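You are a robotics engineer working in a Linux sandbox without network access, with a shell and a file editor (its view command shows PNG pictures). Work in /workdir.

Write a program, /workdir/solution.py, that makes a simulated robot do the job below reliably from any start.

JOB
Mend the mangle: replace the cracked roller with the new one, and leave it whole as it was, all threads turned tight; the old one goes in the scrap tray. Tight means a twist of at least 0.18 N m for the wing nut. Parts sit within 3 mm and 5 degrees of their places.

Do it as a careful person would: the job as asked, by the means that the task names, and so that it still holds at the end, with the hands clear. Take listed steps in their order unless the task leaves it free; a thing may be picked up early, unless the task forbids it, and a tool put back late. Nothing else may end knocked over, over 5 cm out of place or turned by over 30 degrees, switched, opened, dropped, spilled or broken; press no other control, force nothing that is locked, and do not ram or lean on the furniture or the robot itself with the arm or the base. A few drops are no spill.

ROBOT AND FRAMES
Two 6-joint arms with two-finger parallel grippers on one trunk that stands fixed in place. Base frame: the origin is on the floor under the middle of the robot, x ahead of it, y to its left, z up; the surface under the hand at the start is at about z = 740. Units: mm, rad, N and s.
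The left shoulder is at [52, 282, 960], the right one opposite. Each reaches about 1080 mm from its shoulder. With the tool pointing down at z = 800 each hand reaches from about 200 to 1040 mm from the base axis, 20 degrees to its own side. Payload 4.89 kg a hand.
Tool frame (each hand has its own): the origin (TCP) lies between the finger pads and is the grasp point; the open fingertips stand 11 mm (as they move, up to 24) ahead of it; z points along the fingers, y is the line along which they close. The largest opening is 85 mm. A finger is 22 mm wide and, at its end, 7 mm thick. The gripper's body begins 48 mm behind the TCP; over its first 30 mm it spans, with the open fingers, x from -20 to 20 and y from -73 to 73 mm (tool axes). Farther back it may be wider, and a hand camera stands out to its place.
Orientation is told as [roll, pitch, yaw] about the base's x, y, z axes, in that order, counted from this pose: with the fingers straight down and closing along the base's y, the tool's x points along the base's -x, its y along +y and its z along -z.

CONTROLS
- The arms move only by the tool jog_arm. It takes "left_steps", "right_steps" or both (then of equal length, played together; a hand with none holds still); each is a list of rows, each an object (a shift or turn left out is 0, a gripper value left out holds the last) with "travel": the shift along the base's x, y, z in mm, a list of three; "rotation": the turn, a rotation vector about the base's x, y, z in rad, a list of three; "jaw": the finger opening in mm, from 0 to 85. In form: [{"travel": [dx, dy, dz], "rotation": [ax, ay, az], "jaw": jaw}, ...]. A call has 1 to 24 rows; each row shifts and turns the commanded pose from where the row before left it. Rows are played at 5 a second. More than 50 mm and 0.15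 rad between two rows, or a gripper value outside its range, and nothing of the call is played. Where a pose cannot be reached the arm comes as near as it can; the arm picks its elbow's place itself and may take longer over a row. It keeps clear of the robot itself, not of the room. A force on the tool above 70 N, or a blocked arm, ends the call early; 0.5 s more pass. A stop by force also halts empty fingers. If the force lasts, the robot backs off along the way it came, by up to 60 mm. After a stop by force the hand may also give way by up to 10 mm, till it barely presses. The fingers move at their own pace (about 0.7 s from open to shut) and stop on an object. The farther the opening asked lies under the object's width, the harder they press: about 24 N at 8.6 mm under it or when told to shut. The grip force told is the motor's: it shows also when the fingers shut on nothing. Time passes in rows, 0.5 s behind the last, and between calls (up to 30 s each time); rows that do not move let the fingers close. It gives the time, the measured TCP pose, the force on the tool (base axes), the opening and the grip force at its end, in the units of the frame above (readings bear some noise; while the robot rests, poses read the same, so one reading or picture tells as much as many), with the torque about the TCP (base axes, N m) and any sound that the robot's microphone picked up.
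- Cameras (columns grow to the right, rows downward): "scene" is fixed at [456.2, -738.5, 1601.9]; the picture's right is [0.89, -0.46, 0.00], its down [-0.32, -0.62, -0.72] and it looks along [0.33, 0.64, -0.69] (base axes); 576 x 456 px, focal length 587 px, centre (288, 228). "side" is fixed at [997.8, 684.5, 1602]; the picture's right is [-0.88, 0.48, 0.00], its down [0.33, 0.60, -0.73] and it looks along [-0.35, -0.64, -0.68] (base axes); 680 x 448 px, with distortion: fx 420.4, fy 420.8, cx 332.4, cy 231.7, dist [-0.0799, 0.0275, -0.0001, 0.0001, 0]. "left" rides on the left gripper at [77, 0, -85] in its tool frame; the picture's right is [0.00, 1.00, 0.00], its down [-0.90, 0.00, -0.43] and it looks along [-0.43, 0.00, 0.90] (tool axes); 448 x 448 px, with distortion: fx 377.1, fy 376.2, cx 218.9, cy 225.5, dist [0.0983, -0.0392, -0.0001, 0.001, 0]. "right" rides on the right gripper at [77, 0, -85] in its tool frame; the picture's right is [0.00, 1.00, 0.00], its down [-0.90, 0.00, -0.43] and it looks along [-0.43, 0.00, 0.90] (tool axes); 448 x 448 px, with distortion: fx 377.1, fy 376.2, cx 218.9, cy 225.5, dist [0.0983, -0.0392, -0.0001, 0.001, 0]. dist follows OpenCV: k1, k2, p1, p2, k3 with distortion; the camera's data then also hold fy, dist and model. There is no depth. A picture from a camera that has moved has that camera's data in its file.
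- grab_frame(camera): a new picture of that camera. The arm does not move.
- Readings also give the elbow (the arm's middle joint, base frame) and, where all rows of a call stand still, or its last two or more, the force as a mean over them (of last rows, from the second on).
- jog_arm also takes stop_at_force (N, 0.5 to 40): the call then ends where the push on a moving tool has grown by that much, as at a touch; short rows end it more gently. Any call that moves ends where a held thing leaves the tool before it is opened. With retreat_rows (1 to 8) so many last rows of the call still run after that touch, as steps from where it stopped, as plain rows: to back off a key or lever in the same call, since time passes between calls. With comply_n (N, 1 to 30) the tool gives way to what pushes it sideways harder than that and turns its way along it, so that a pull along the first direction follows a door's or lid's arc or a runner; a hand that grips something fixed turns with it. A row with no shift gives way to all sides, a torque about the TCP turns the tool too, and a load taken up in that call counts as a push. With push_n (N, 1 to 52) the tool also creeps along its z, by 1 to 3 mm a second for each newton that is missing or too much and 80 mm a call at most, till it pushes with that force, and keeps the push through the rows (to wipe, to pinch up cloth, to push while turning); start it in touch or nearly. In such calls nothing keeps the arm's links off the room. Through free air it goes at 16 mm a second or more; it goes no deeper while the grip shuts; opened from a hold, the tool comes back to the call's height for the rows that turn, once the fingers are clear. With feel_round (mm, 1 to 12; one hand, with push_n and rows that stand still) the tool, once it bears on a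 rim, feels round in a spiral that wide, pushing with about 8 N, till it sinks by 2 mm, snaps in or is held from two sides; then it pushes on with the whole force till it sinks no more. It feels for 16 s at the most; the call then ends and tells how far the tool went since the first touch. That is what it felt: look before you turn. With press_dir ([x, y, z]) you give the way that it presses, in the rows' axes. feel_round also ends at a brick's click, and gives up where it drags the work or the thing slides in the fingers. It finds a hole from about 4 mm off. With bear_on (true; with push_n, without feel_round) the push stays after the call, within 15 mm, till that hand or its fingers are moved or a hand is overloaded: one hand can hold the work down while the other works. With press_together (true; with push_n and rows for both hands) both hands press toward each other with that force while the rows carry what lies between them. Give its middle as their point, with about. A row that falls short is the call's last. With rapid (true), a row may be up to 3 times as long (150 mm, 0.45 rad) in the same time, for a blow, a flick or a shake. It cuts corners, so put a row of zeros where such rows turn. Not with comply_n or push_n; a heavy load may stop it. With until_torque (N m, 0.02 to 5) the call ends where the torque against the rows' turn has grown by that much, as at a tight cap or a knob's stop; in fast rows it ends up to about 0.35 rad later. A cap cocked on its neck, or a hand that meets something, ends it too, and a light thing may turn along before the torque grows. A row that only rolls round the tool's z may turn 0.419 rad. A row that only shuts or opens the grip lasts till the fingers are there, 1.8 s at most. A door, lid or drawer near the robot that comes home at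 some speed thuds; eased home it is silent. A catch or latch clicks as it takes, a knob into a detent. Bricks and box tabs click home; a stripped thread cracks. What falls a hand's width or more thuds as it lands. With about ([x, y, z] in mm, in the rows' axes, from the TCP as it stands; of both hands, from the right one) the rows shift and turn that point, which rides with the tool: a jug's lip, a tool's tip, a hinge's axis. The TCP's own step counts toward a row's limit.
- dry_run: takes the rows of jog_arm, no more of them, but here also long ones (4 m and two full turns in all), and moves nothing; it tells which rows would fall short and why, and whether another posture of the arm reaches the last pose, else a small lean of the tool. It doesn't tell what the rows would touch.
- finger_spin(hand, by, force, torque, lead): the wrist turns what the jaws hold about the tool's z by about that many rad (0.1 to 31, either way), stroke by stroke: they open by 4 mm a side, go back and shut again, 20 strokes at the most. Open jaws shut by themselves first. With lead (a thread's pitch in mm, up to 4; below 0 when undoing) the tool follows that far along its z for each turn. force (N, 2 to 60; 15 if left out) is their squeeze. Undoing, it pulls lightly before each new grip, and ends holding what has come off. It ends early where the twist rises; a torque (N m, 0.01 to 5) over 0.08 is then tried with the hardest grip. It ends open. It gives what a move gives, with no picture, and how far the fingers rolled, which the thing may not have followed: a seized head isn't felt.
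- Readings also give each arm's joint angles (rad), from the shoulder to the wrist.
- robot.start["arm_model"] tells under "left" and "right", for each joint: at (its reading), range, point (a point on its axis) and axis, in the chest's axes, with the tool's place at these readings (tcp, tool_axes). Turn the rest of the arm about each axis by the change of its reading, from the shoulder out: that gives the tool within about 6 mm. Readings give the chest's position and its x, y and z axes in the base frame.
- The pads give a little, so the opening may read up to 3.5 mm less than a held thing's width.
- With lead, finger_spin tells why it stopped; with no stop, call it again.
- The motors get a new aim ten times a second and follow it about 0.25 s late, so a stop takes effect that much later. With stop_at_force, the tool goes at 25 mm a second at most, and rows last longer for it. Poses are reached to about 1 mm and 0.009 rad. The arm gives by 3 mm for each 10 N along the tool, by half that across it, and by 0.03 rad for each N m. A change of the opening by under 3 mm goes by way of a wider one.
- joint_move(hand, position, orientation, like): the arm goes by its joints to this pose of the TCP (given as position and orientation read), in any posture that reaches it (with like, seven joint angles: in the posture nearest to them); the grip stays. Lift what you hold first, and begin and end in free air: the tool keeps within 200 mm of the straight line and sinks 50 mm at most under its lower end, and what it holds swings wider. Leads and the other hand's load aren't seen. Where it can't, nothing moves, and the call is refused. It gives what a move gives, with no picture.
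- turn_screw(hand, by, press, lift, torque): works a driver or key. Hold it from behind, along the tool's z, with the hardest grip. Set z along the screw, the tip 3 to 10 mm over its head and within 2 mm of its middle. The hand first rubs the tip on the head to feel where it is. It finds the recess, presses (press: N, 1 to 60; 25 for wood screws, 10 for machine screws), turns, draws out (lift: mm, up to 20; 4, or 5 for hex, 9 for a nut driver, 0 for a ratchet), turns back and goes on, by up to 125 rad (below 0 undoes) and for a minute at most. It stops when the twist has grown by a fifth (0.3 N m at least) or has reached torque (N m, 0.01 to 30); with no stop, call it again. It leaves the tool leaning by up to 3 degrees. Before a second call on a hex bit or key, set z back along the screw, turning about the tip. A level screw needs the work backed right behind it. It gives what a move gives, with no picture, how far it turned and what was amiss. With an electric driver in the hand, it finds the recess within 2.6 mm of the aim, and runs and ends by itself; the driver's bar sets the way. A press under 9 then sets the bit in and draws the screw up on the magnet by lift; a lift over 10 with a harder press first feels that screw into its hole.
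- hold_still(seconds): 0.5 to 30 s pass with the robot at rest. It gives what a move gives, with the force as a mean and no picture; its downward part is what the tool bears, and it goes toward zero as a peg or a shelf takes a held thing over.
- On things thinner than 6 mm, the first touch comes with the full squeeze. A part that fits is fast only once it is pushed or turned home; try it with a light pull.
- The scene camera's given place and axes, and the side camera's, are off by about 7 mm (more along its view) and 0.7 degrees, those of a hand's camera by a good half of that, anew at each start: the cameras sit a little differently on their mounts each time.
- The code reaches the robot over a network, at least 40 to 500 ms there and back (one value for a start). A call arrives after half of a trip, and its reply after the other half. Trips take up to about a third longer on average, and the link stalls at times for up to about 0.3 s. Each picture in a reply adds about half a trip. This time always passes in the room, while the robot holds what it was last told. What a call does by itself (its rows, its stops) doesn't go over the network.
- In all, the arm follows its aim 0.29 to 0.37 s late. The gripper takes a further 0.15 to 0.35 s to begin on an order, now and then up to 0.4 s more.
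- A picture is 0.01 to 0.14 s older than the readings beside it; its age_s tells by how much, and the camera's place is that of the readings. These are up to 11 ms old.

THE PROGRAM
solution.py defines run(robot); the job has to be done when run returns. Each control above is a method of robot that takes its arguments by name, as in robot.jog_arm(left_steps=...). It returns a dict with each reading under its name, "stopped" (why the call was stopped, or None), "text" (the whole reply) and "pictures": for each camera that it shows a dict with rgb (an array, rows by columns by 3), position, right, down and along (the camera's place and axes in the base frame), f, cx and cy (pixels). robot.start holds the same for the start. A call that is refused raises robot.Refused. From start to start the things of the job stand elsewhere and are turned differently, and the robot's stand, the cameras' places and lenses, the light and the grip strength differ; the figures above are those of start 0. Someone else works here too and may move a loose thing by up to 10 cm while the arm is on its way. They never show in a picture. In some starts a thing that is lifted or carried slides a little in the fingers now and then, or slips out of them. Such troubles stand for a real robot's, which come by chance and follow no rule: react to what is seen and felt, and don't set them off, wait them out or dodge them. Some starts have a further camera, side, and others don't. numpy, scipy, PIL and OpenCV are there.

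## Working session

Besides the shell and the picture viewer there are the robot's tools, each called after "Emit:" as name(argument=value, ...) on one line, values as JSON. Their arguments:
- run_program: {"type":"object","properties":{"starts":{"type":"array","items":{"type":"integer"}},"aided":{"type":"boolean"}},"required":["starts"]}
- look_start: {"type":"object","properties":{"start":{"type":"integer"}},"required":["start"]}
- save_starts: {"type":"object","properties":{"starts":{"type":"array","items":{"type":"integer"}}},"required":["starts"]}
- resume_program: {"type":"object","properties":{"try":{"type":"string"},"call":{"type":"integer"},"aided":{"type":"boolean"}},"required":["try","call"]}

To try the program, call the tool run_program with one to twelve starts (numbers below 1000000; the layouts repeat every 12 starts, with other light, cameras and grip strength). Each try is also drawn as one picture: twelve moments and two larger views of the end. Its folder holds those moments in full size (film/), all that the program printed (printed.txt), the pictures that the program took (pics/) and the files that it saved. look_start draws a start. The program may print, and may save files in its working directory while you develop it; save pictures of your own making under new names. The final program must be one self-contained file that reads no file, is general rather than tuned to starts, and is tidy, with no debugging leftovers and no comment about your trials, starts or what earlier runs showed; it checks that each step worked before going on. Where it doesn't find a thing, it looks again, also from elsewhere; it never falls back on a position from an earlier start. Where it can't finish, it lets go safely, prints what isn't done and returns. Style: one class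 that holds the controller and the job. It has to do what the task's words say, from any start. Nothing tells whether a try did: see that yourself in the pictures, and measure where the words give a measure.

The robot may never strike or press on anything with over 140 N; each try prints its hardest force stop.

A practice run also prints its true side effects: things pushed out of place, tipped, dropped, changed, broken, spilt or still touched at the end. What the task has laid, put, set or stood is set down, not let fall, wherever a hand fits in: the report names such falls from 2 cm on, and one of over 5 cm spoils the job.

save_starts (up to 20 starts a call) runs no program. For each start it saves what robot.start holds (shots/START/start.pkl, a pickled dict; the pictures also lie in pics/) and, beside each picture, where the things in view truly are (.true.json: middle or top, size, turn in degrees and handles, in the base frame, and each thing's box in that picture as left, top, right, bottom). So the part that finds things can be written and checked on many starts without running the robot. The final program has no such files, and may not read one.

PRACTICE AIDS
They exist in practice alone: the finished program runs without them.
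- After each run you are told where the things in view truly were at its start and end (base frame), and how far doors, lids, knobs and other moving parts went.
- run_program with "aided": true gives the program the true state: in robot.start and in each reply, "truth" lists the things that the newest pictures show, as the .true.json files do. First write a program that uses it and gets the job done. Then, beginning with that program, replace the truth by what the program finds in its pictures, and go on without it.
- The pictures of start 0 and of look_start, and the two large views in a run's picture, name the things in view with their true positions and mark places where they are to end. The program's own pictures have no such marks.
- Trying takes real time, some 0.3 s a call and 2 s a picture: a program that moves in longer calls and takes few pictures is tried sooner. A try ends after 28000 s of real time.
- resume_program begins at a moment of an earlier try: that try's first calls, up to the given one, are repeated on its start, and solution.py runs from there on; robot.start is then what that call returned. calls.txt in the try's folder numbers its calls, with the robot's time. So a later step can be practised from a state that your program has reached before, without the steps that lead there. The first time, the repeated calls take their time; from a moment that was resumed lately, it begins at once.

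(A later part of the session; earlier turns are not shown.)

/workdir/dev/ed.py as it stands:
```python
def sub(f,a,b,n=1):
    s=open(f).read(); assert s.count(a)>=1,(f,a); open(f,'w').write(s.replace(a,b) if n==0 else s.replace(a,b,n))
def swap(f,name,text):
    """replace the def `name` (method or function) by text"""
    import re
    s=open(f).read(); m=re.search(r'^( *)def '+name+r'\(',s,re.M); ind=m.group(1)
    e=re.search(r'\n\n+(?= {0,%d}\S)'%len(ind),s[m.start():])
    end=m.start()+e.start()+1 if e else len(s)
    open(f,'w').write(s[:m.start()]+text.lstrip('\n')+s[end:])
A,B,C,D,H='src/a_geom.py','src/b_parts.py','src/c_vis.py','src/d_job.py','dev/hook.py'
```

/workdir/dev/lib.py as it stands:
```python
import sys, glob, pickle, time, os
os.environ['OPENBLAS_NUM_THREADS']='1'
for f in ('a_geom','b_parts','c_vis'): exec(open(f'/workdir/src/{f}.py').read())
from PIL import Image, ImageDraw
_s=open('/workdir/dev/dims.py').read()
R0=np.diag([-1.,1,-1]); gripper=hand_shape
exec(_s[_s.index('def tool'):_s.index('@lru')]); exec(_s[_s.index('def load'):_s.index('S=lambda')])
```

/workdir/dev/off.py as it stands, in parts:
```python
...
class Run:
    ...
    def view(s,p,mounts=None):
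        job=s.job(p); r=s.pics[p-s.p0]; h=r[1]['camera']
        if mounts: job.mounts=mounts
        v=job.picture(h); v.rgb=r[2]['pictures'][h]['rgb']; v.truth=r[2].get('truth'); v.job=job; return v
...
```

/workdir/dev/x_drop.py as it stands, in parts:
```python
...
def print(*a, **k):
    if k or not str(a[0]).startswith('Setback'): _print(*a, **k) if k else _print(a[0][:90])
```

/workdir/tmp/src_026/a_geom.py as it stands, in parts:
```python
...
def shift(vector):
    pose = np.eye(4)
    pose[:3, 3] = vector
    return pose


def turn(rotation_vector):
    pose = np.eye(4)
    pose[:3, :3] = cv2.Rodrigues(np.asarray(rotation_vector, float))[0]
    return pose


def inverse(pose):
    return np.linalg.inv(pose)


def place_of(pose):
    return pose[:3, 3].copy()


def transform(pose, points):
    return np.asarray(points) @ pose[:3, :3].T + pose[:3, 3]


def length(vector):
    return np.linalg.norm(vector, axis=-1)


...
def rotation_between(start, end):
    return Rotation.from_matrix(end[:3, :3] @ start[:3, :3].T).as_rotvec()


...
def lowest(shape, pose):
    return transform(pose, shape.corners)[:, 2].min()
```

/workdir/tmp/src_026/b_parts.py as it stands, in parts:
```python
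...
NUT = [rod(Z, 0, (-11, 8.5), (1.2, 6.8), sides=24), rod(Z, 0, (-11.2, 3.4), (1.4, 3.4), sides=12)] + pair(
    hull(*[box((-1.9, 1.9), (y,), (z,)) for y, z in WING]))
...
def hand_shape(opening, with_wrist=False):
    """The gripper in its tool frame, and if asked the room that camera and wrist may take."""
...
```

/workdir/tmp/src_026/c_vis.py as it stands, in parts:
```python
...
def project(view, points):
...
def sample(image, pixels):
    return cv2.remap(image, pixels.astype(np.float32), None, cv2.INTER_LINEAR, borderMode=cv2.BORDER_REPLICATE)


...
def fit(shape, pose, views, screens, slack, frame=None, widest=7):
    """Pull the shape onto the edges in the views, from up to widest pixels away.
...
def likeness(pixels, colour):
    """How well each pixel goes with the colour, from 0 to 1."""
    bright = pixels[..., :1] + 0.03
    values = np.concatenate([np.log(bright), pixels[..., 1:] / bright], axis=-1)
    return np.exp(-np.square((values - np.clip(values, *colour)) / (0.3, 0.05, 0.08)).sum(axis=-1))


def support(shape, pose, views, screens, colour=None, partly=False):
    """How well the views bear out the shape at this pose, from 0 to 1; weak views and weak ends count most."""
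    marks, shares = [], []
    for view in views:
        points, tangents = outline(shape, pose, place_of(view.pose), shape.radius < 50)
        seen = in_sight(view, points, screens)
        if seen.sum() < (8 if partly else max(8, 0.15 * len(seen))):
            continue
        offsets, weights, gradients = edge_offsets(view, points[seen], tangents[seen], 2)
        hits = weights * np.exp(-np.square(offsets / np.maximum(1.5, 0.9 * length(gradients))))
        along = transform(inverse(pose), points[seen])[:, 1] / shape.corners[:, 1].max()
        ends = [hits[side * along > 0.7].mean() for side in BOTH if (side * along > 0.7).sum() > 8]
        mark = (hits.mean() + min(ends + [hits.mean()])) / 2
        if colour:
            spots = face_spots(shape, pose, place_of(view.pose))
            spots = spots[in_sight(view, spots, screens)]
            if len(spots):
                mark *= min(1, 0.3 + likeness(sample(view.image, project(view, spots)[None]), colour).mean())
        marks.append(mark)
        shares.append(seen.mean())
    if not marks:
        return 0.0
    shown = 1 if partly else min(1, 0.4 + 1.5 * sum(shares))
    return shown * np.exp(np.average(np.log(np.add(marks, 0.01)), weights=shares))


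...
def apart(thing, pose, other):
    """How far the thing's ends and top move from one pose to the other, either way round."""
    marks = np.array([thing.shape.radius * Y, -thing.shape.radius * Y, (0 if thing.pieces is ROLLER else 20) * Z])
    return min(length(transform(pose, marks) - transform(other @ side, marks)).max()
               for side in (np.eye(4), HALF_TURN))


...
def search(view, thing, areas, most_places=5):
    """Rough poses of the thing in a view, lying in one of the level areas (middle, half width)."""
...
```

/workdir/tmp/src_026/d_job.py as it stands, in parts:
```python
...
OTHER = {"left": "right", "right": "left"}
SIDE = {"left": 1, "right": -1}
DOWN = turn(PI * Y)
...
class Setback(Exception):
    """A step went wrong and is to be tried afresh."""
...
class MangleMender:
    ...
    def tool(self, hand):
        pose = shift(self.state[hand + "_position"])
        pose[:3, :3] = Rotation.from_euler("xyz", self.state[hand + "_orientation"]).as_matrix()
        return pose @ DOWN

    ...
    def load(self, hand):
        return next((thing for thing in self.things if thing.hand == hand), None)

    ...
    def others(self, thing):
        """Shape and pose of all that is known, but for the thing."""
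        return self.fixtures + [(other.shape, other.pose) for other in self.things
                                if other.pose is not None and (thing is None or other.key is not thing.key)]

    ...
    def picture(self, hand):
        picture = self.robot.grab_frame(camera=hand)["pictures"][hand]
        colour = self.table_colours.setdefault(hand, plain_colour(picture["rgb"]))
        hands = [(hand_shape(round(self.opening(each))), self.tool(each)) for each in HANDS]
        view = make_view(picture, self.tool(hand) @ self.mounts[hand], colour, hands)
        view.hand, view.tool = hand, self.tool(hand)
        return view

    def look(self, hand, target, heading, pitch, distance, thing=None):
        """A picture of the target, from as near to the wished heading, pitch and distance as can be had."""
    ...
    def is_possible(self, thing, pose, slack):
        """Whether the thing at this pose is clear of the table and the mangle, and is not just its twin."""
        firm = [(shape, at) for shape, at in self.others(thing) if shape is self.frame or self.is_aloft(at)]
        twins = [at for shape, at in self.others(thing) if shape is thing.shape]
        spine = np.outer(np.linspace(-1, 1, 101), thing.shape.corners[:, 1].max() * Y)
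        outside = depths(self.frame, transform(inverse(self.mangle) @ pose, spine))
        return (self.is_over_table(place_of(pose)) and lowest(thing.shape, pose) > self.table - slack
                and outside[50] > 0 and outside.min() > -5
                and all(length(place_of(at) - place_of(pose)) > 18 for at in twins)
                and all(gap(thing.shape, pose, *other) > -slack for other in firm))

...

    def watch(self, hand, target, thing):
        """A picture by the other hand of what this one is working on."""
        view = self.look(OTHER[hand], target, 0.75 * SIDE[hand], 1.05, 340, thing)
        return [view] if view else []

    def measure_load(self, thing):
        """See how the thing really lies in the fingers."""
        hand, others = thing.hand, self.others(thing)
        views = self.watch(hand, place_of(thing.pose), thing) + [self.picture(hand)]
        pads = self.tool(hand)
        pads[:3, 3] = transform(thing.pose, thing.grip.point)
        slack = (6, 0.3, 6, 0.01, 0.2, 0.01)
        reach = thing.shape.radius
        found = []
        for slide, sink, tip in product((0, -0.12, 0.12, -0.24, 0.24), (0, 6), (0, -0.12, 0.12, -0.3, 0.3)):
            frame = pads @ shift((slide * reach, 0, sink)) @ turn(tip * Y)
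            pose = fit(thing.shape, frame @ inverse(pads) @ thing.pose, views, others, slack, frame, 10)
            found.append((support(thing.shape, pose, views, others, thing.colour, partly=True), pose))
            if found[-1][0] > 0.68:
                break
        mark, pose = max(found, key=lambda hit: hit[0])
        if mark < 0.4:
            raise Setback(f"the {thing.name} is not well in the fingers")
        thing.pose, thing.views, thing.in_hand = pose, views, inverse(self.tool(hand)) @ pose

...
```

View /workdir/tmp/a.png

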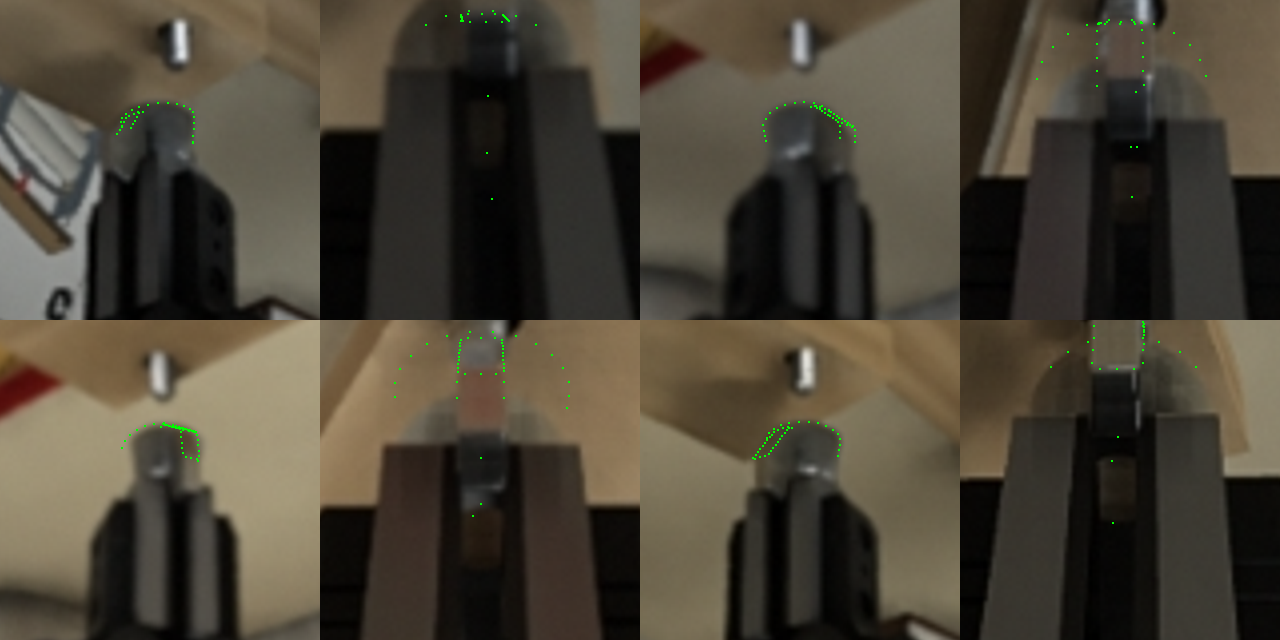

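```bash
cd /workdir && cat > dev/t_load.py <<'E'
exec(open('/workdir/dev/off.py').read())
import re,glob
from multiprocessing import Pool
def one(name):
    r=Run(name); out=[]
    for l in open(r.dir+'/log.txt'):
        m=re.search(r' p(\d+) cpu\d+ measure_load',l)
        if not m: continue
        p=int(m[1]); V=[r.view(q) for q in (p-1,p)]; j=V[-1].job; t=next(x for x in j.things if x.hand)
        if V[0].hand==V[1].hand: V=V[1:]
        c=[np.array(x['centre']) for v in V for x in v.truth or [] if x['name']==t.name]
        c=min(c,key=lambda c:length(c-t.pose[:3,3])) if c else np.full(3,np.nan)
        pads=j.tool(t.hand); pads[:3,3]=transform(t.pose,t.grip.point); O=j.others(t); F=[]
        for slide,sink,tip in product((0,-.12,.12,-.24,.24),(0,6),(0,-.12,.12,-.3,.3)):
            fr=pads@shift((slide*t.shape.radius,0,sink))@turn(tip*Y); q=fit(t.shape,fr@inverse(pads)@t.pose,V,O,(6,.3,6,.01,.2,.01),fr,10)
            F.append((support(t.shape,q,V,O,t.colour,partly=True),apart(t,q,t.pose),length(q[:3,3]-c),np.degrees(length(rotation_between(q,t.pose)))))
            if F[0][0]>.75: break
        q=fit(t.shape,t.pose,V,O,(6,.3,6,.01,.2,.01),pads,4); N=(support(t.shape,q,V,O,t.colour,partly=True),apart(t,q,t.pose),length(q[:3,3]-c),np.degrees(length(rotation_between(q,t.pose))))
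        out.append((t.name,name[:3]+name[9:],p,len(V),length(c-t.pose[:3,3]),np.array(F),np.array(N)))
    return out
R=sum(Pool(2).map(one,[d.split('/')[-1] for a in sys.argv[1:] for d in sorted(glob.glob(f'/workdir/runs/{a}_*'))],1),[])
pickle.dump(R,open('/workdir/tmp/load.pkl','wb'))
E
OMP_NUM_THREADS=1 OPENBLAS_NUM_THREADS=1 python dev/t_load.py 021 023 025 026; cat > tmp/q.py <<'E'
import pickle,numpy as np
np.set_printoptions(precision=2,suppress=True,linewidth=200)
R=pickle.load(open('/workdir/tmp/load.pkl','rb'))
for n in sorted({r[0] for r in R}):
    S=[r for r in R if r[0]==n]; print(n,len(S),'one view',sum(r[3]==1 for r in S),'wide',np.percentile([r[5][0,0] for r in S],(0,10,50)),'narrow',np.percentile([r[6][0] for r in S],(0,10,50)),'true move',np.sort([r[4] for r in S if r[4]==r[4]])[-4:])
    for r in S:
        b=r[5][r[5][:,0].argmax()]
        if abs(b[1]-r[5][0,1])>1.5 or b[1]>(2.5 if 'nut' in n else 6): print('  ',r[1:4],round(r[4],1),'narrow',r[6],'wide',r[5][0],'best',b)
E
python tmp/q.py
```

```text
bearing block 82 one view 0 wide [0.66 0.74 0.79] narrow [0.6  0.74 0.79] true move [2.23 2.51 2.67 2.8 ]
leaf spring 42 one view 0 wide [0.79 0.83 0.85] narrow [0.74 0.77 0.83] true move [1.79 1.81 1.9  3.02]
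new roller 50 one view 0 wide [0.6  0.66 0.72] narrow [0.56 0.64 0.71] true move [1.63 1.68 2.04 2.66]
   ('02124', 61, 2) 0.8 narrow [0.66 1.66 0.57 0.57] wide [0.6  5.08 2.45 1.57] best [0.65 1.98 0.48 0.62]
   ('02348', 74, 2) 0.5 narrow [0.67 1.74 0.79 0.54] wide [0.63 3.62 0.8  1.26] best [0.68 1.96 0.86 0.61]
   ('02566', 81, 2) 0.7 narrow [0.74 1.33 0.51 0.32] wide [0.69 3.31 1.21 1.19] best [0.74 1.39 0.52 0.34]
top bar 41 one view 0 wide [0.81 0.86 0.89] narrow [0.78 0.86 0.89] true move [1.54 1.65 2.07 2.28]
wing nut 81 one view 0 wide [0.41 0.64 0.73] narrow [0.41 0.62 0.73] true move [1.76 2.41 2.56 3.  ]
   ('02139', 107, 2) 2.6 narrow [0.66 1.14 1.79 0.29] wide [0.65 1.18 1.93 0.38] best [0.74 2.75 1.41 3.86]
   ('02348', 106, 2) 3.0 narrow [0.58 4.73 0.3  5.11] wide [0.7  2.56 0.89 0.15] best [ 0.79  9.81 11.49  3.58]
   ('02348', 115, 2) 0.6 narrow [0.61 0.99 0.78 0.7 ] wide [0.61 1.02 0.8  0.73] best [ 0.69  5.36  1.79 11.43]
   ('02354', 107, 2) 0.3 narrow [0.69 0.32 0.18 0.35] wide [0.69 0.28 0.15 0.26] best [ 0.71  6.27  2.44 11.27]
   ('02356', 116, 2) 1.1 narrow [0.62 0.84 0.75 0.9 ] wide [0.63 1.66 0.63 2.81] best [0.7  4.   2.61 2.16]
   ('02358', 104, 2) 0.9 narrow [0.64 1.68 0.41 2.36] wide [0.72 1.1  0.37 0.19] best [ 0.74  7.33  2.7  11.75]
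   ('02565', 178, 2) 0.1 narrow [0.67 1.15 1.17 0.22] wide [0.67 1.2  1.24 0.19] best [ 0.72  7.06  0.78 17.4 ]
   ('02565', 180, 2) 1.2 narrow [0.41 1.9  1.86 1.29] wide [0.41 2.1  1.99 1.41] best [ 0.76  5.57  0.68 12.65]
   ('02674', 86, 2) nan narrow [0.59 0.66  nan 0.89] wide [0.59 1.07  nan 2.09] best [0.65 8.18  nan 8.44]
   ('02674', 98, 2) nan narrow [0.62 0.82  nan 0.9 ] wide [0.63 0.81  nan 0.78] best [ 0.68  5.79   nan 10.  ]
   ('02679', 104, 2) nan narrow [0.58 0.84  nan 0.57] wide [0.66 2.24  nan 1.14] best [ 0.67  8.78   nan 18.24]
   ('02679', 110, 2) nan narrow [0.71 0.3   nan 0.46] wide [0.72 0.49  nan 0.99] best [ 0.8   5.96   nan 15.06]
   ('02683', 94, 2) nan narrow [0.69 0.66  nan 0.48] wide [0.69 0.68  nan 0.51] best [ 0.69  6.79   nan 11.64]
```

```bash
cd /workdir && python - <<'E'
exec(open('dev/ed.py').read())
sub(D,'''        mark, pose = max(found, key=lambda hit: hit[0])
        if mark < 0.4:
            raise Setback(f"the {thing.name} is not well''','''        mark, pose = max(found, key=lambda hit: hit[0] - 0.5 * apart(thing, hit[1], thing.pose) / reach)
        if mark < 0.4:
            raise Setback(f"the {thing.name} is not well''')
sub(D,'''    def watch(self, hand, target, thing):
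        """A picture by the other hand of what this one is working on."""
        view = self.look(OTHER[hand], target, 0.75 * SIDE[hand], 1.05, 340, thing)
        return [view] if view else []

''','')
sub(D,'''        """See how the thing really lies in the fingers."""
        hand, others = thing.hand, self.others(thing)
        views = self.watch(hand, place_of(thing.pose), thing) + [self.picture(hand)]
''','''        """See with both hands' cameras how the thing really lies in the fingers."""
        hand, others = thing.hand, self.others(thing)
        heading, distance = (0.3, 300) if thing.pieces is NUT else (0.75, 340)
        side_view = self.look(OTHER[hand], place_of(thing.pose), heading * SIDE[hand], 1.05, distance, thing)
        views = [view for view in (side_view, self.picture(hand)) if view]
''')
sub(D,"if shape is thing.shape]","if shape.pieces is thing.pieces]")
sub(C,'''            if len(spots):
                mark *= min(1, 0.3 + likeness(sample(view.image, project(view, spots)[None]), colour).mean())
''','''            match = likeness(sample(view.image, project(view, spots)[None]), colour).mean() if len(spots) else 0.5
            mark *= min(1, 0.3 + match)
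''')
E
W=175 dev/lg 026_start78 "grip on the wing nut missed" 6 34 | grep -v "rank\|None" | cut -c1-160; W=175 dev/lg 026_start82 "grip on the wing nut missed" 5 14 | grep -v "rank\|None"| cut -c1-160
```

```text
1194s c648 p109 plan wing nut ('left', 37, '[705.2, 300.0, 762.6] yaw90.0 tilt128.0', '->', '[672.0, 300.0, 763.6] yaw90.0 tilt135.0')
1194s c650 p109 plan wing nut ('left', 37, '[864.8, 144.9, 764.0] yaw45.6 tilt172.0', '->', '[692.4, 300.0, 764.0] yaw90.0 tilt172.0')
1215s c655 p110 confirm wing nut [863.4, 147.0, 746.4] yaw-134.0 tilt97.0  sup 0.67
1223s c660 p111 confirm wing nut [863.5, 147.1, 746.4] yaw-132.6 tilt97.0  sup 0.75
SETBACK 1230s c664 p111 close_in wing nut the grip on the wing nut missed
1303s c703 p122 locate wing nut [851.9, 187.0, 746.4] yaw173.7 tilt97.0  sup 0.60
1303s c705 p122 plan wing nut ('left', 37, '[853.5, 202.1, 762.6] yaw173.7 tilt128.0', '->', '[672.0, 300.0, 763.6] yaw90.0 tilt135.0')
1323s c711 p123 confirm wing nut [851.3, 186.5, 746.4] yaw175.4 tilt97.0  sup 0.73
1328s c714 p124 confirm wing nut [851.5, 186.5, 746.4] yaw176.1 tilt97.0  sup 0.74
1332s c716 p124 close_in wing nut [851.5, 186.5, 746.4] yaw176.1 tilt97.0 
1334s c717 p124 lift wing nut [852.2, 187.1, 755.2] yaw176.4 tilt97.0 
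stop 718 left stopped in row 19 (left hand): the held thing left the tool ['heard: thud'] [787.7, 238.3, 1037.5] op 0.0 F [1.1, 0.4, -1.8]
SETBACK 1340s c719 p124 set_down wing nut the wing nut slipped
1356s c728 p126 locate wing nut [892.8, 256.6, 750.3] yaw71.2 tilt180.0  sup 0.43
1362s c731 p126 plan wing nut ('right', 37, '[676.2, 300.0, 761.4] yaw-90.0 tilt120.0', '->', '[600.0, 295.9, 763.2] yaw-180.0 tilt175.4')
1362s c733 p126 plan wing nut ('left', 37, '[678.0, 293.1, 761.4] yaw-60.0 tilt120.0', '->', '[686.5, 302.0, 763.2] yaw60.0 tilt175.4')
dry left hand would fall short: row 3, 4, 5 (row 3: the arm would meet the robot's body; short by 10.0 mm and 0.07 rad; no clear posture reaches the last 
1362s c736 p126 plan wing nut ('left', 37, '[696.9, 312.0, 761.4] yaw150.0 tilt120.0', '->', '[685.9, 300.0, 763.2] yaw90.0 tilt175.4')
1362s c738 p126 plan wing nut ('left', 37, '[690.0, 313.8, 761.4] yaw-180.0 tilt120.0', '->', '[690.0, 295.9, 763.2] yaw-180.0 tilt175.4')
1362s c740 p126 plan wing nut ('left', 37, '[890.5, 257.4, 763.5] yaw71.2 tilt172.5', '->', '[687.6, 300.0, 763.5] yaw90.0 tilt172.5')
1378s c744 p127 confirm wing nut [892.7, 256.8, 750.3] yaw72.9 tilt180.0  sup 0.51
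1384s c747 p128 confirm wing nut [892.6, 257.6, 750.3] yaw76.1 tilt180.0  sup 0.53
dry left hand would fall short: row 4, 5 (row 4: the arm would meet the robot's body; short by 198.0 mm and 0.0 rad; no clear posture reaches the last pos
dry left hand would fall short: row 4, 5 (row 4: the arm would meet the robot's body; short by 115.0 mm and 0.0 rad; no clear posture reaches the last pos
1038s c569 p92 plan wing nut ('left', 37, '[537.5, 516.8, 765.4] yaw89.5 tilt135.5', '->', '[632.6, 530.1, 762.6] yaw-120.0 tilt127.5')
1048s c572 p93 confirm wing nut [551.4, 516.6, 746.9] yaw89.1 tilt97.0  sup 0.77
1055s c577 p94 confirm wing nut [551.5, 516.6, 746.9] yaw89.1 tilt97.0  sup 0.67
SETBACK 1063s c581 p94 close_in wing nut the grip on the wing nut missed
1075s c589 p96 locate wing nut [572.8, 526.3, 751.0] yaw62.6 tilt0.0  sup 0.18
1075s c591 p96 plan wing nut ('left', 4, '[572.8, 526.3, 778.3] yaw152.6 tilt180.0', '->', '[775.9, 262.0, 975.4] yaw-180.0 tilt180.0')
1081s c593 p97 confirm wing nut [573.0, 526.2, 751.0] yaw62.7 tilt0.0  sup 0.82
1088s c598 p98 confirm wing nut [573.0, 526.2, 751.0] yaw62.7 tilt0.0  sup 0.82
1091s c600 p98 close_in wing nut [573.0, 526.2, 751.0] yaw62.7 tilt0.0 
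1092s c601 p98 lift wing nut [573.4, 526.5, 759.6] yaw62.7 tilt0.4 
1102s c606 p100 measure_load wing nut [774.5, 263.1, 964.5] yaw87.7 tilt0.4  sup 0.76
1107s c609 p100 lower_into_seat wing nut [776.3, 261.9, 948.6] yaw88.2 tilt0.2 
1113s c611 p100 catch_thread wing nut [775.9, 262.2, 948.1] yaw-91.9 tilt0.1 
stop 664 left stopped in row 4 (left hand): the torque grew by the amount asked [] [775.9, 261.9, 969.4] op 4.0 F [-0.1, -0.4, 0.0]
tighten True [0.1, -0.07, 0.38] 4.3 33.3
```

```bash
cd /workdir && python - <<'E'
exec(open('/workdir/dev/off.py').read())
import glob,re
for f in sorted(glob.glob('runs/02[2356]_*/log.txt')):
    L=open(f).readlines(); r=None
    for i,l in enumerate(L):
        if 'close_in wing nut' in l:
            c=next((x for x in L[i::-1] if 'confirm wing nut' in x),'')
            if 'tilt9' in c and 'SETBACK' not in c:
                r=r or Run(f.split('/')[1]); n=int(re.search(r' c(\d+)',l)[1]); off=r.ps[0][1]-[k for k,x in enumerate(r.rec) if k and x[0]=='grab_frame'][0]
                k=next(k for k in range(n-off,n-off-6,-1) if any(s[0].get('jaw')==0 for s in r.rec[k][1].values() if isinstance(s,list))) if 'in the way' not in l else n-off
                h='left' if 'left_steps' in r.rec[k][1] else 'right'; a,b=r.rec[k-1][2],r.rec[k][2]
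                T=shift(a[h+'_position']); T[:3,:3]=Rotation.from_euler('xyz',a[h+'_orientation']).as_matrix(); T=T@DOWN
                print(f[5:8],f[14:16],'MISS' if 'SETBACK' in l else 'ok  ','lean',round(np.degrees(np.arccos(-T[2,2]))),'tip',round(lowest(hand_shape(37),T)-740,1),'op',b[h+'_opening'],'F',a[h+'_wrist_force'][2],b[h+'_wrist_force'],b[h+'_grip_force'])
E
W=175 dev/lg 026_start78 "in the way under" 7 8 | grep -v "rank\|None\|dry" | cut -c1-160
```

```text
022 37 ok   lean 55 tip -0.4 op 37.4 F 1.5 [1.1, 0.3, 0.5] 22.4
022 38 ok   lean 13 tip -1.3 op 38.2 F 0.7 [-0.1, -0.9, 3.2] 35.9
022 46 ok   lean 14 tip -1.0 op 37.9 F 2.2 [-0.3, -1.4, 2.4] 29.1
023 59 ok   lean 52 tip 0.1 op 37.7 F 0.3 [0.4, 0.3, -0.3] 25.9
025 60 MISS lean 1 tip 2.9 op 14.3 F -0.2 [-3.2, -3.4, 16.2] 27.7
025 60 ok   lean 52 tip 1.3 op 37.5 F -0.6 [0.6, 0.0, -0.7] 27.9
025 64 MISS lean 52 tip 1.0 op 0.0 F 0.3 [0.1, -0.4, -1.2] 30.2
025 64 ok   lean 52 tip 1.7 op 37.1 F 0.6 [0.2, -0.2, 1.4] 42.8
025 64 ok   lean 52 tip 1.7 op 37.8 F 0.5 [-0.1, -1.1, -0.2] 42.3
025 65 ok   lean 16 tip 1.7 op 19.7 F 0.2 [-0.1, -1.3, 0.3] 32.6
025 65 ok   lean 0 tip 1.7 op 38.1 F -0.4 [-0.1, -0.1, -0.1] 32.6
025 65 ok   lean 52 tip 2.1 op 37.5 F 0.5 [0.1, 0.8, 0.1] 32.5
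025 66 ok   lean 19 tip 185.5 op 37.9 F -0.6 [-0.1, 0.2, 0.4] 32.7
025 66 ok   lean 45 tip 1.8 op 37.5 F 0.4 [-0.3, 0.2, 0.3] 32.6
026 78 MISS lean 8 tip 0.7 op 14.0 F 2.1 [0.7, 0.5, 4.4] 45.1
026 78 ok   lean 52 tip 0.9 op 37.6 F 0.3 [0.3, -0.7, 0.6] 44.2
026 78 ok   lean 52 tip -0.3 op 37.7 F -0.4 [0.4, 0.4, 1.6] 44.7
026 82 MISS lean 45 tip 1.3 op 14.6 F -0.2 [-1.8, -4.0, 8.3] 35.7
1362s c736 p126 plan wing nut ('left', 37, '[696.9, 312.0, 761.4] yaw150.0 tilt120.0', '->', '[685.9, 300.0, 763.2] yaw90.0 tilt175.4')
1362s c738 p126 plan wing nut ('left', 37, '[690.0, 313.8, 761.4] yaw-180.0 tilt120.0', '->', '[690.0, 295.9, 763.2] yaw-180.0 tilt175.4')
1362s c740 p126 plan wing nut ('left', 37, '[890.5, 257.4, 763.5] yaw71.2 tilt172.5', '->', '[687.6, 300.0, 763.5] yaw90.0 tilt172.5')
1378s c744 p127 confirm wing nut [892.7, 256.8, 750.3] yaw72.9 tilt180.0  sup 0.51
1384s c747 p128 confirm wing nut [892.6, 257.6, 750.3] yaw76.1 tilt180.0  sup 0.53
1388s c749 p128 close_in wing nut [892.6, 257.6, 750.3] yaw76.1 tilt180.0 
1389s c750 p128 lift wing nut [893.9, 258.0, 759.0] yaw76.1 tilt179.9 
SETBACK 1401s c755 p128 set_down wing nut something is in the way under the wing nut
1402s c756 p128 lift wing nut [689.2, 298.5, 769.2] yaw90.3 tilt179.8 
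1402s c757 p128 plan wing nut ('left', 36, '[686.7, 298.5, 782.4] yaw90.3 tilt172.3', '->', '[687.6, 300.0, 778.5] yaw90.0 tilt172.5')
1411s c761 p128 put_aside wing nut [689.1, 301.6, 761.4] yaw89.8 tilt179.7 
1426s c769 p130 locate wing nut [687.6, 298.6, 750.3] yaw87.1 tilt180.0  sup 0.29
```

```bash
cd /workdir && ls && wc -l src/* && cat dev/mk.sh && cat dev/ed.py && cat dev/off.py
```

```text
dev
pics
runs
shots
solution.py
src
start0
tmp
  158 src/a_geom.py
  144 src/b_parts.py
  258 src/c_vis.py
 1067 src/d_job.py
 1627 total
#!/bin/bash
cd /workdir; cat src/a_geom.py src/b_parts.py src/c_vis.py src/d_job.py "$@" > solution.py; python -c "
import time;t=time.time();exec(open('solution.py').read());print('ok',round(time.time()-t,1))"
def sub(f,a,b,n=1):
    s=open(f).read(); assert s.count(a)>=1,(f,a); open(f,'w').write(s.replace(a,b) if n==0 else s.replace(a,b,n))
def swap(f,name,text):
    """replace the def `name` (method or function) by text"""
    import re
    s=open(f).read(); m=re.search(r'^( *)def '+name+r'\(',s,re.M); ind=m.group(1)
    e=re.search(r'\n\n+(?= {0,%d}\S)'%len(ind),s[m.start():])
    end=m.start()+e.start()+1 if e else len(s)
    open(f,'w').write(s[:m.start()]+text.lstrip('\n')+s[end:])
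A,B,C,D,H='src/a_geom.py','src/b_parts.py','src/c_vis.py','src/d_job.py','dev/hook.py'
exec(open('/workdir/dev/lib.py').read()); exec(open('/workdir/src/d_job.py').read())
_h=open('/workdir/dev/hook.py').read(); exec(_h[_h.index('def _restore'):_h.index('_picture =')]); exec(_h[_h.index('def _p('):_h.index('class _Spy')])
np.set_printoptions(precision=2,suppress=True,linewidth=200)
def loadall(f):
    out=[]
    with open(f,'rb') as h:
        while True:
            try: out.append(pickle.load(h))
            except Exception: return out
class Run:
    def __init__(s,name):
        s.dir='/workdir/runs/'+name; s.rec=loadall(s.dir+'/rec.pkl'); s.states=loadall(s.dir+'/states.pkl')
        s.pics=[r for r in s.rec[1:] if r[0]=='grab_frame']; s.ps=[x for x in s.states if x[0]=='pic']; s.p0=s.ps[0][2]
    def job(s,p):
        first=s.rec[0] if 'arm_model' in s.rec[0] else pickle.load(open('/workdir/shots/0/start.pkl','rb'))
        job=MangleMender(SimpleNamespace(start=first,Refused=KeyError,grab_frame=lambda camera:s.pics[p-s.p0][2]))
        for x in s.states:
            if x[0]!='pic' and x[2]<p: vars(job).update(x[3])
        _restore(job,s.ps[p-s.p0]); return job
    def view(s,p,mounts=None):
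        job=s.job(p); r=s.pics[p-s.p0]; h=r[1]['camera']
        if mounts: job.mounts=mounts
        v=job.picture(h); v.rgb=r[2]['pictures'][h]['rgb']; v.truth=r[2].get('truth'); v.job=job; return v
    def show(s,ps,cols=3,scale=1,**k):
        ims=[]
        for p in ps:
            v=s.view(p); im=draw(v,v.job.others(None),scale,**k); ImageDraw.Draw(im).text((3,3),f'p{p} {v.hand}',fill=(255,0,0)); ims.append(im)
        save(ims,cols)
    def calls(s,a,b,hand=None):
        off=s.ps[0][1]-[i for i,r in enumerate(s.rec) if i and r[0]=='grab_frame'][0]
        for n in range(a,b+1):
            r=s.rec[n-off]
            if isinstance(r[2],str): print(n,'REFUSED',r[2]); continue
            if r[0] not in('jog_arm','hold_still'): continue
            h=hand or ('left' if 'left_steps' in r[1] else 'right'); rows=r[1].get(h+'_steps',[]); o=r[2]
            print(n,h[0],len(rows),np.sum([x.get('travel',[0,0,0]) for x in rows],0).round(1).tolist(),{k[:5]:v for k,v in r[1].items() if 'steps' not in k},(o['stopped'] or '')[11:17],o[h+'_position'],o[h+'_orientation'],o[h+'_opening'],o[h+'_wrist_force'],o[h+'_moment'][2],'SHORT' if 'out of reach' in o['text'] else '')
```

```bash
cd /workdir && cat src/a_geom.py src/b_parts.py
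```

```text
"""Mend the mangle: swap the cracked roller for the new one and put all back together.

Every thing is a union of convex pieces of known size. Things are found by matching their
outlines in the hand cameras' pictures, and the same shapes keep the hands from hitting them.
Poses are 4x4 matrices in the base frame; units are mm, rad, N and N m.
"""
from contextlib import suppress
from functools import lru_cache
from itertools import islice, product
from types import SimpleNamespace

import cv2
import numpy as np
from scipy.spatial import ConvexHull
from scipy.spatial.transform import Rotation

PI = np.pi
X, Y, Z = np.eye(3)
BOTH = (1, -1)


def changed(record, **changes):
    return SimpleNamespace(**{**vars(record), **changes})


# ---------------------------------------------------------------- poses

def shift(vector):
    pose = np.eye(4)
    pose[:3, 3] = vector
    return pose


def turn(rotation_vector):
    pose = np.eye(4)
    pose[:3, :3] = cv2.Rodrigues(np.asarray(rotation_vector, float))[0]
    return pose


def inverse(pose):
    return np.linalg.inv(pose)


def place_of(pose):
    return pose[:3, 3].copy()


def transform(pose, points):
    return np.asarray(points) @ pose[:3, :3].T + pose[:3, 3]


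def length(vector):
    return np.linalg.norm(vector, axis=-1)


def unit(vector):
    return vector / (np.linalg.norm(vector, axis=-1, keepdims=True) + 1e-9)


def rotation_between(start, end):
    return Rotation.from_matrix(end[:3, :3] @ start[:3, :3].T).as_rotvec()


def angle_between(a, b):
    return np.arccos(np.clip(unit(a) @ unit(b), -1, 1))


def swing(a, b):
    """The rotation vector that takes direction a to direction b the shortest way."""
    return unit(np.cross(a, b)) * angle_between(a, b)


# ---------------------------------------------------------------- shapes

def box(xs, ys, zs):
    return np.array(list(product(xs, ys, zs)), float)


def rod(axis, centre, *rings, sides=20):
    """A round piece along a main axis; each ring is (place along the axis, radius)."""
    angles = np.arange(sides) * 2 * PI / sides
    circle = np.outer(np.cos(angles), np.roll(axis, 1)) + np.outer(np.sin(angles), np.roll(axis, 2))
    return np.vstack([centre + along * axis + radius * circle for along, radius in rings])


def hull(*pieces):
    return np.vstack(pieces)


def pair(*pieces):
    """The pieces, and their copies half a turn round the z axis."""
    return [piece * (side, side, 1) for piece in pieces for side in BOTH]


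def depths(shape, points):
    """How far each point lies outside the shape; below zero inside it."""
    heights = points @ shape.planes[:, :3].T + shape.planes[:, 3]
    return np.maximum.reduceat(heights, shape.firsts, axis=1).min(axis=1)


def solid(pieces, spacing):
    """Convex pieces as planes, points along their edges and spots on their faces."""
    planes, edges, spots = [], [], []
    for corners in pieces:
        body = ConvexHull(corners)
        normals = body.equations[:, :3]
        planes.append(np.unique(body.equations.round(5), axis=0))
        for face, triangle in enumerate(corners[body.simplices]):
            area = length(np.cross(*(triangle[1:] - triangle[0]))) / 2
            for k in range(int(area / (2 * spacing) ** 2 + face * 0.618 % 1)):
                u, v = np.sqrt((k * 0.755 + 0.45) % 1), (k * 0.570 + 0.5) % 1
                spots.append(((1 - u, u * v, u - u * v) @ triangle, normals[face]))
            for corner, other in enumerate(body.neighbors[face]):
                if other > face and normals[face] @ normals[other] < 0.9999:
                    a, b = np.delete(triangle, corner, axis=0)
                    count = max(1, round(length(b - a) / spacing))
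                    edges += [(a + (b - a) * (k + 0.5) / count, unit(b - a), normals[face], normals[other])
                              for k in range(count)]
    shape = SimpleNamespace(pieces=pieces, planes=np.vstack(planes), corners=np.vstack(pieces),
                            firsts=np.cumsum([0] + [len(p) for p in planes[:-1]]))
    edges, spots = np.array(edges), np.array(spots)
    for a, b in ((2, 3), (3, 2)):
        edges = edges[depths(shape, edges[:, 0] + 0.3 * edges[:, a] - 0.1 * edges[:, b]) > 0]
    shape.spots = spots[depths(shape, spots[:, 0] + 0.3 * spots[:, 1]) > 0]
    shape.points, shape.tangents, shape.normals = edges[:, 0], edges[:, 1], edges[:, 2:]
    shape.sharp = (edges[:, 2] * edges[:, 3]).sum(axis=1) < 0.75
    shape.radius = length(shape.corners).max()
    return shape


def hidden(shape, points, eye):
    """Which of the points the shape hides from the eye, all in the shape's frame."""
    result = np.zeros(len(points), bool)
    near = length(np.cross(eye, unit(points - eye))) < shape.radius
    if near.any():
        at_point = (points[near] @ shape.planes[:, :3].T + shape.planes[:, 3] + 0.1).astype(np.float32)
        slope = (shape.planes[:, :3] @ eye + shape.planes[:, 3]).astype(np.float32) - at_point
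        crossing = -at_point / np.where(slope == 0, 1e-6, slope)
        enter = np.maximum.reduceat(np.where(slope < 0, crossing, 0), shape.firsts, axis=1)
        leave = np.minimum.reduceat(np.where(slope < 0, 1, crossing), shape.firsts, axis=1)
        result[near] = (np.maximum(enter, 0) < np.minimum(leave, 1)).any(axis=1)
    return result


def gap(shape, pose, other, other_pose):
    """About how far two shapes are apart; below zero where they overlap."""
    nearest = 60.0
    for a, b, relative in ((shape, other, inverse(other_pose) @ pose), (other, shape, inverse(pose) @ other_pose)):
        points = transform(relative, a.points)
        close = ((points > b.corners.min(axis=0) - 30) & (points < b.corners.max(axis=0) + 30)).all(axis=1)
        if close.any():
            nearest = min(nearest, depths(b, points[close]).min())
    return nearest


def lowest(shape, pose):
    return transform(pose, shape.corners)[:, 2].min()


# ---------------------------------------------------------------- the mangle and its parts
# The mangle's frame stands on the table under its middle, with y along the rollers and z up.
# Each part has its own frame in its middle, turned as it sits in the mangle.

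STUD = np.array([-18.0, 112.0, 0.0])
FRAME_TOP = 175.3
STUD_TOP = 200.6
PITCH = 1.0
THREAD = 6.0
HALF_TURN = turn(PI * Z)

UPRIGHT = (102.5, 121.6)
FRAME = [box((-70, 70), (-134, 134), (0, 14.4)), rod(Y, 60.4 * Z, (-98.7, 21), (98.7, 21), sides=28)] + pair(
    hull(box((-49.8, 49.8), UPRIGHT, (14.4, 23.6)), box((-26.8, 26.8), UPRIGHT, (59.4,))),
    box((-26.8, 26.8), UPRIGHT, (59.4, 94.5)),
    *[hull(box((8.5 * side, 26.8 * side), UPRIGHT, (94.5, 168.2)),
           box((11.4 * side, 26.8 * side), (103.5, 120.6), (FRAME_TOP,))) for side in BOTH])
STUDS = pair(rod(Z, STUD, (FRAME_TOP, 3), (STUD_TOP, 3), sides=10))
CRANK = [rod(Y, 60 * Z, (-141, 8), (-122, 8), sides=12), box((-9, 9), (-149, -141), (17, 70)),
         rod(Y, 24 * Z, (-190, 7), (-149, 7), sides=12)]
ROLLER = [rod(Y, 0, (-99.6, 19), (-97.8, 21), (97.8, 21), (99.6, 19), sides=24),
          rod(Y, 0, (-125.6, 8), (125.6, 8), sides=12)]
BLOCK = [box((-7.9, 7.9), (-10.9, 10.9), (-2.2, 18.7)),
         hull(box((-8, 8), (-9, 9), (-16, -2.2)), box((-6, 6), (-7.5, 7.5), (-19,)))
         ] + pair(box((-14, 14), (10.9, 14.6), (-2.2, 18.7)))
LEAF = [box((-7.2, 7.2), (y,), (z - 4.2, z)) for y, z in ((13.7, 4.9), (40, 2.3), (65, -2.5), (90, -9), (120, -9))]
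SPRING = [box((-10.6, 10.6), (-13.7, 13.7), (-2.8, 13))] + pair(
    box((-13.3, 13.3), (92.9, 99.1), (-13.2, -9)), *[hull(a, b) for a, b in zip(LEAF, LEAF[1:])])
BAR_HOLES = pair(rod(Z, STUD, (-8.2, 4.1), (8.2, 4.1), sides=12))
BAR = [box((-27, 27), (-135, 135), (-8, 8))] + BAR_HOLES
WING = ((6, -9.4), (9.3, -9.4), (18.8, 3.1), (17.9, 11), (11.9, 11), (6, 0.7))
NUT = [rod(Z, 0, (-11, 8.5), (1.2, 6.8), sides=24), rod(Z, 0, (-11.2, 3.4), (1.4, 3.4), sides=12)] + pair(
    hull(*[box((-1.9, 1.9), (y,), (z,)) for y, z in WING]))
TRAY = [box((-46, 46), (-141, 141), (0, 4))] + pair(
    hull(box((43, 46), (-141, 141), (0,)), box((45, 49.5), (-144.5, 144.5), (25,))),
    hull(box((-46, 46), (138, 141), (0,)), box((-49.5, 49.5), (140, 144.5), (25,))))

# Colours are ranges of log brightness, redness and yellowness, counted from the table's.
STEEL = ((-2.2, -0.07, -0.22), (-0.2, 0.10, 0.16))
WOOD = ((-1.6, 0.07, 0.11), (0.5, 0.20, 0.36))
BLACK = ((-4.0, -0.15, -0.38), (-0.8, 0.05, 0.06))
YELLOW = ((-2.2, 0.14, 0.40), (0.6, 0.42, 0.95))
WHITE = ((-0.9, -0.06, -0.22), (0.8, 0.03, -0.02))
RED = ((-2.5, 0.80, 0.20), (0.2, 2.20, 1.20))
TABLE = ((-0.9, -0.03, -0.05), (0.6, 0.04, 0.08))


def grips(point, closing, width, opening, depth, cost=0.0, leans=None, corners=(0,)):
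    """Ways to take hold at a point of a part: tool poses in the part's frame.

    The point lies depth ahead of the TCP, and by one of corners to the side on the pads."""
    start = -Z if abs(closing @ Z) < 0.95 else X
    approach = unit(start - (start @ closing) * closing)
    straight = shift(point)
    straight[:3, :3] = np.column_stack([np.cross(closing, approach), closing, approach])
    leans = np.arange(0, 360, 7.5) if leans is None else leans
    return [SimpleNamespace(pose=straight @ turn(np.radians(lean) * Y) @ side @ shift((corner, 0, -depth)),
                            point=np.array(point), width=width, least=width - 4.5, opening=opening,
                            cost=cost + abs(corner) / 50)
            for lean in leans for side in (np.eye(4), HALF_TURN) for corner in corners]


def pinches(thing):
    """Rough grips on a small thing from all round: it turns in the fingers, but can be moved."""
    found = []
    for yaw in np.arange(0, PI, PI / 12):
        closing = turn(yaw * Z)[:3, 0] @ thing.pose[:3, :3]
        low, high = np.sort(thing.shape.corners @ closing)[[0, -1]]
        found += grips(closing * (low + high) / 2, closing, round(high - low), round(high - low) + 8, 20, 2,
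                       corners=(0, -7, 7))
    return [changed(grip, least=0) for grip in found]


def kind(pieces, spacing, colour, rests=(), fitting=(), spare=()):
    """A kind of thing: its shape, the other ways it may lie, and its grips for fitting and for rescue."""
    shape = solid(pieces, spacing)
    is_long = bool(shape.radius > 50)
    step = 4 if is_long else 15
    lies = []
    for rest in [np.eye(4)] + [turn(np.radians(rest)) for rest in rests]:
        rest = shift(-lowest(shape, rest) * Z) @ rest
        lies += [turn(np.radians(yaw) * Z) @ rest for yaw in range(0, 180 if abs(rest[2, 2]) > 0.99 else 360, step)]
    ups = np.unique(np.round([lie[2, :3] * (side, side, 1) for lie in lies for side in BOTH], 6), axis=0)
    return dict(pieces=pieces, shape=shape, colour=colour, lies=lies, ups=ups, cell=spacing * 0.7, is_long=is_long,
                fitting_grips=list(fitting), all_grips=list(fitting) + list(spare))


def leaning_lies(thing, pitch):
    """Ways for a long thing to lean on something at this pitch, with one end on the table."""
    rolls = (0,) if thing.pieces is ROLLER else range(0, 180, 45) if thing.pieces is BAR else range(0, 360, 90)
    rests = [turn(np.radians(pitch) * X) @ turn(np.radians(roll) * Y) for roll in rolls]
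    return [shift(-lowest(thing.shape, rest) * Z) @ turn(np.radians(yaw) * Z) @ rest
            for rest in rests for yaw in range(0, 360, 6)]


LEANS = (0, -15, 15, -30, 30)
ROLLS = [turn(np.radians(angle) * Y) for angle in LEANS + (-45, 45)]
ROLLER_WAYS = dict(
    fitting=[grip for roll in ROLLS for y in (0, -14, 14)
             for grip in grips(y * Y, roll[:3, 0], 42, 58, 10, abs(y) / 20, LEANS + (-45, 45))],
    spare=[grip for roll in ROLLS for y in (0, -45, 45)
           for grip in grips(y * Y, roll[:3, 0], 42, 50, 19, 1 + abs(y) / 40, LEANS + (-45, 45))])
KINDS = {
    "new roller": kind(ROLLER, 4, WHITE, **ROLLER_WAYS),
    "cracked roller": kind(ROLLER, 4, YELLOW, **ROLLER_WAYS),
    "bearing block": kind(
        BLOCK, 2, YELLOW, (180 * X, 90 * X, 90 * Y, 69 * Y), grips(8 * Z, Y, 29, 44, 19, leans=LEANS[:3]),
        grips(7 * Z, Y, 29, 44, 14, 0.3) + grips(4 * Z, Y, 29, 40, 19, 0.5)
        + grips((0, 12, 8), X, 28, 42, 14, 0.6) + grips((0, -12, 8), X, 28, 42, 14, 0.6)),
    "leaf spring": kind(
        SPRING, 4, BLACK, (180 * Y, 98 * Y), grips(5 * Z, X, 22, 44, 16, leans=LEANS),
        grips(5 * Z, X, 22, 34, 21, 0.5) + grips(5 * Z, Z, 16, 36, 18, 0.5)
        + [grip for side in BOTH for grip in grips((0, 45 * side, -1), X, 14, 32, 19, 0.7)
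           + grips((0, 78 * side, -8), X, 14, 28, 21, 1.2)
           + grips((0, 52 * side, -2), unit(Z + 0.19 * side * Y), 4, 24, 19, 0.9)]),
    "top bar": kind(
        BAR, 4, WOOD, (180 * Y, 90 * Y), grips(0 * Y, X, 54, 74, 15, leans=LEANS),
        [grip for y in (0, -35, 35, -70, 70) for grip in grips(y * Y, X, 54, 72, 21, 0.3 + abs(y) / 70)]
        + [grip for x in (-15, 15) for y in (0, -35, 35) for grip in grips((x, y, 0), Z, 16, 36, 12, abs(y) / 70)]),
    "wing nut": kind(
        NUT, 1.5, STEEL, (97 * Y, 180 * Y), grips(6 * Z, X, 4, 26, 21.3, leans=(0,)),
        grips(5 * Z, Y, 37, 52, 18.4, 0.3, corners=(0, -7, 7)) + grips(5 * Z, Y, 37, 52, 20, 0.9, corners=(0, -7, 7))
        + grips(-6 * Z, X, 16, 30, 19, 0.7)),
    "scrap tray": kind(TRAY, 5, RED),
}


@lru_cache(maxsize=None)
def hand_shape(opening, with_wrist=False):
    """The gripper in its tool frame, and if asked the room that camera and wrist may take."""
    half = opening / 2
    tip = np.interp(opening, (16, 28, 42, 54, 70, 85), (24.1, 23.6, 22.1, 20.3, 16.5, 11))
    pieces = pair(box((-11, 11), (half, half + 7.5), (tip, tip - 39)),
                  hull(box((-8, 8), (half + 7, half + 13), (tip - 14,)),
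                       box((-8, 8), (half + 7, half + 16), (tip - 39,))),
                  hull(box((-15, 15), (half + 4, half + 18), (tip - 39,)),
                       box((-15, 15), (half + 4, half + 36), (tip - 50, tip - 60)), box((-20, 20), (5, 68), (-80,))))
    pieces += [box((-20, 20), (-40, 40), (-48, -80)), rod(Z, 0, (-70, 39), (-290, 46), sides=12),
               box((-60, -30), (-25, 25), (-62, -112))]
    if with_wrist:
        pieces += [box((35, 97), (-24, 24), (-74, -125)), rod(Z, 0, (-205, 135), (-290, 135), sides=12)]
    return solid(pieces, 6)
```

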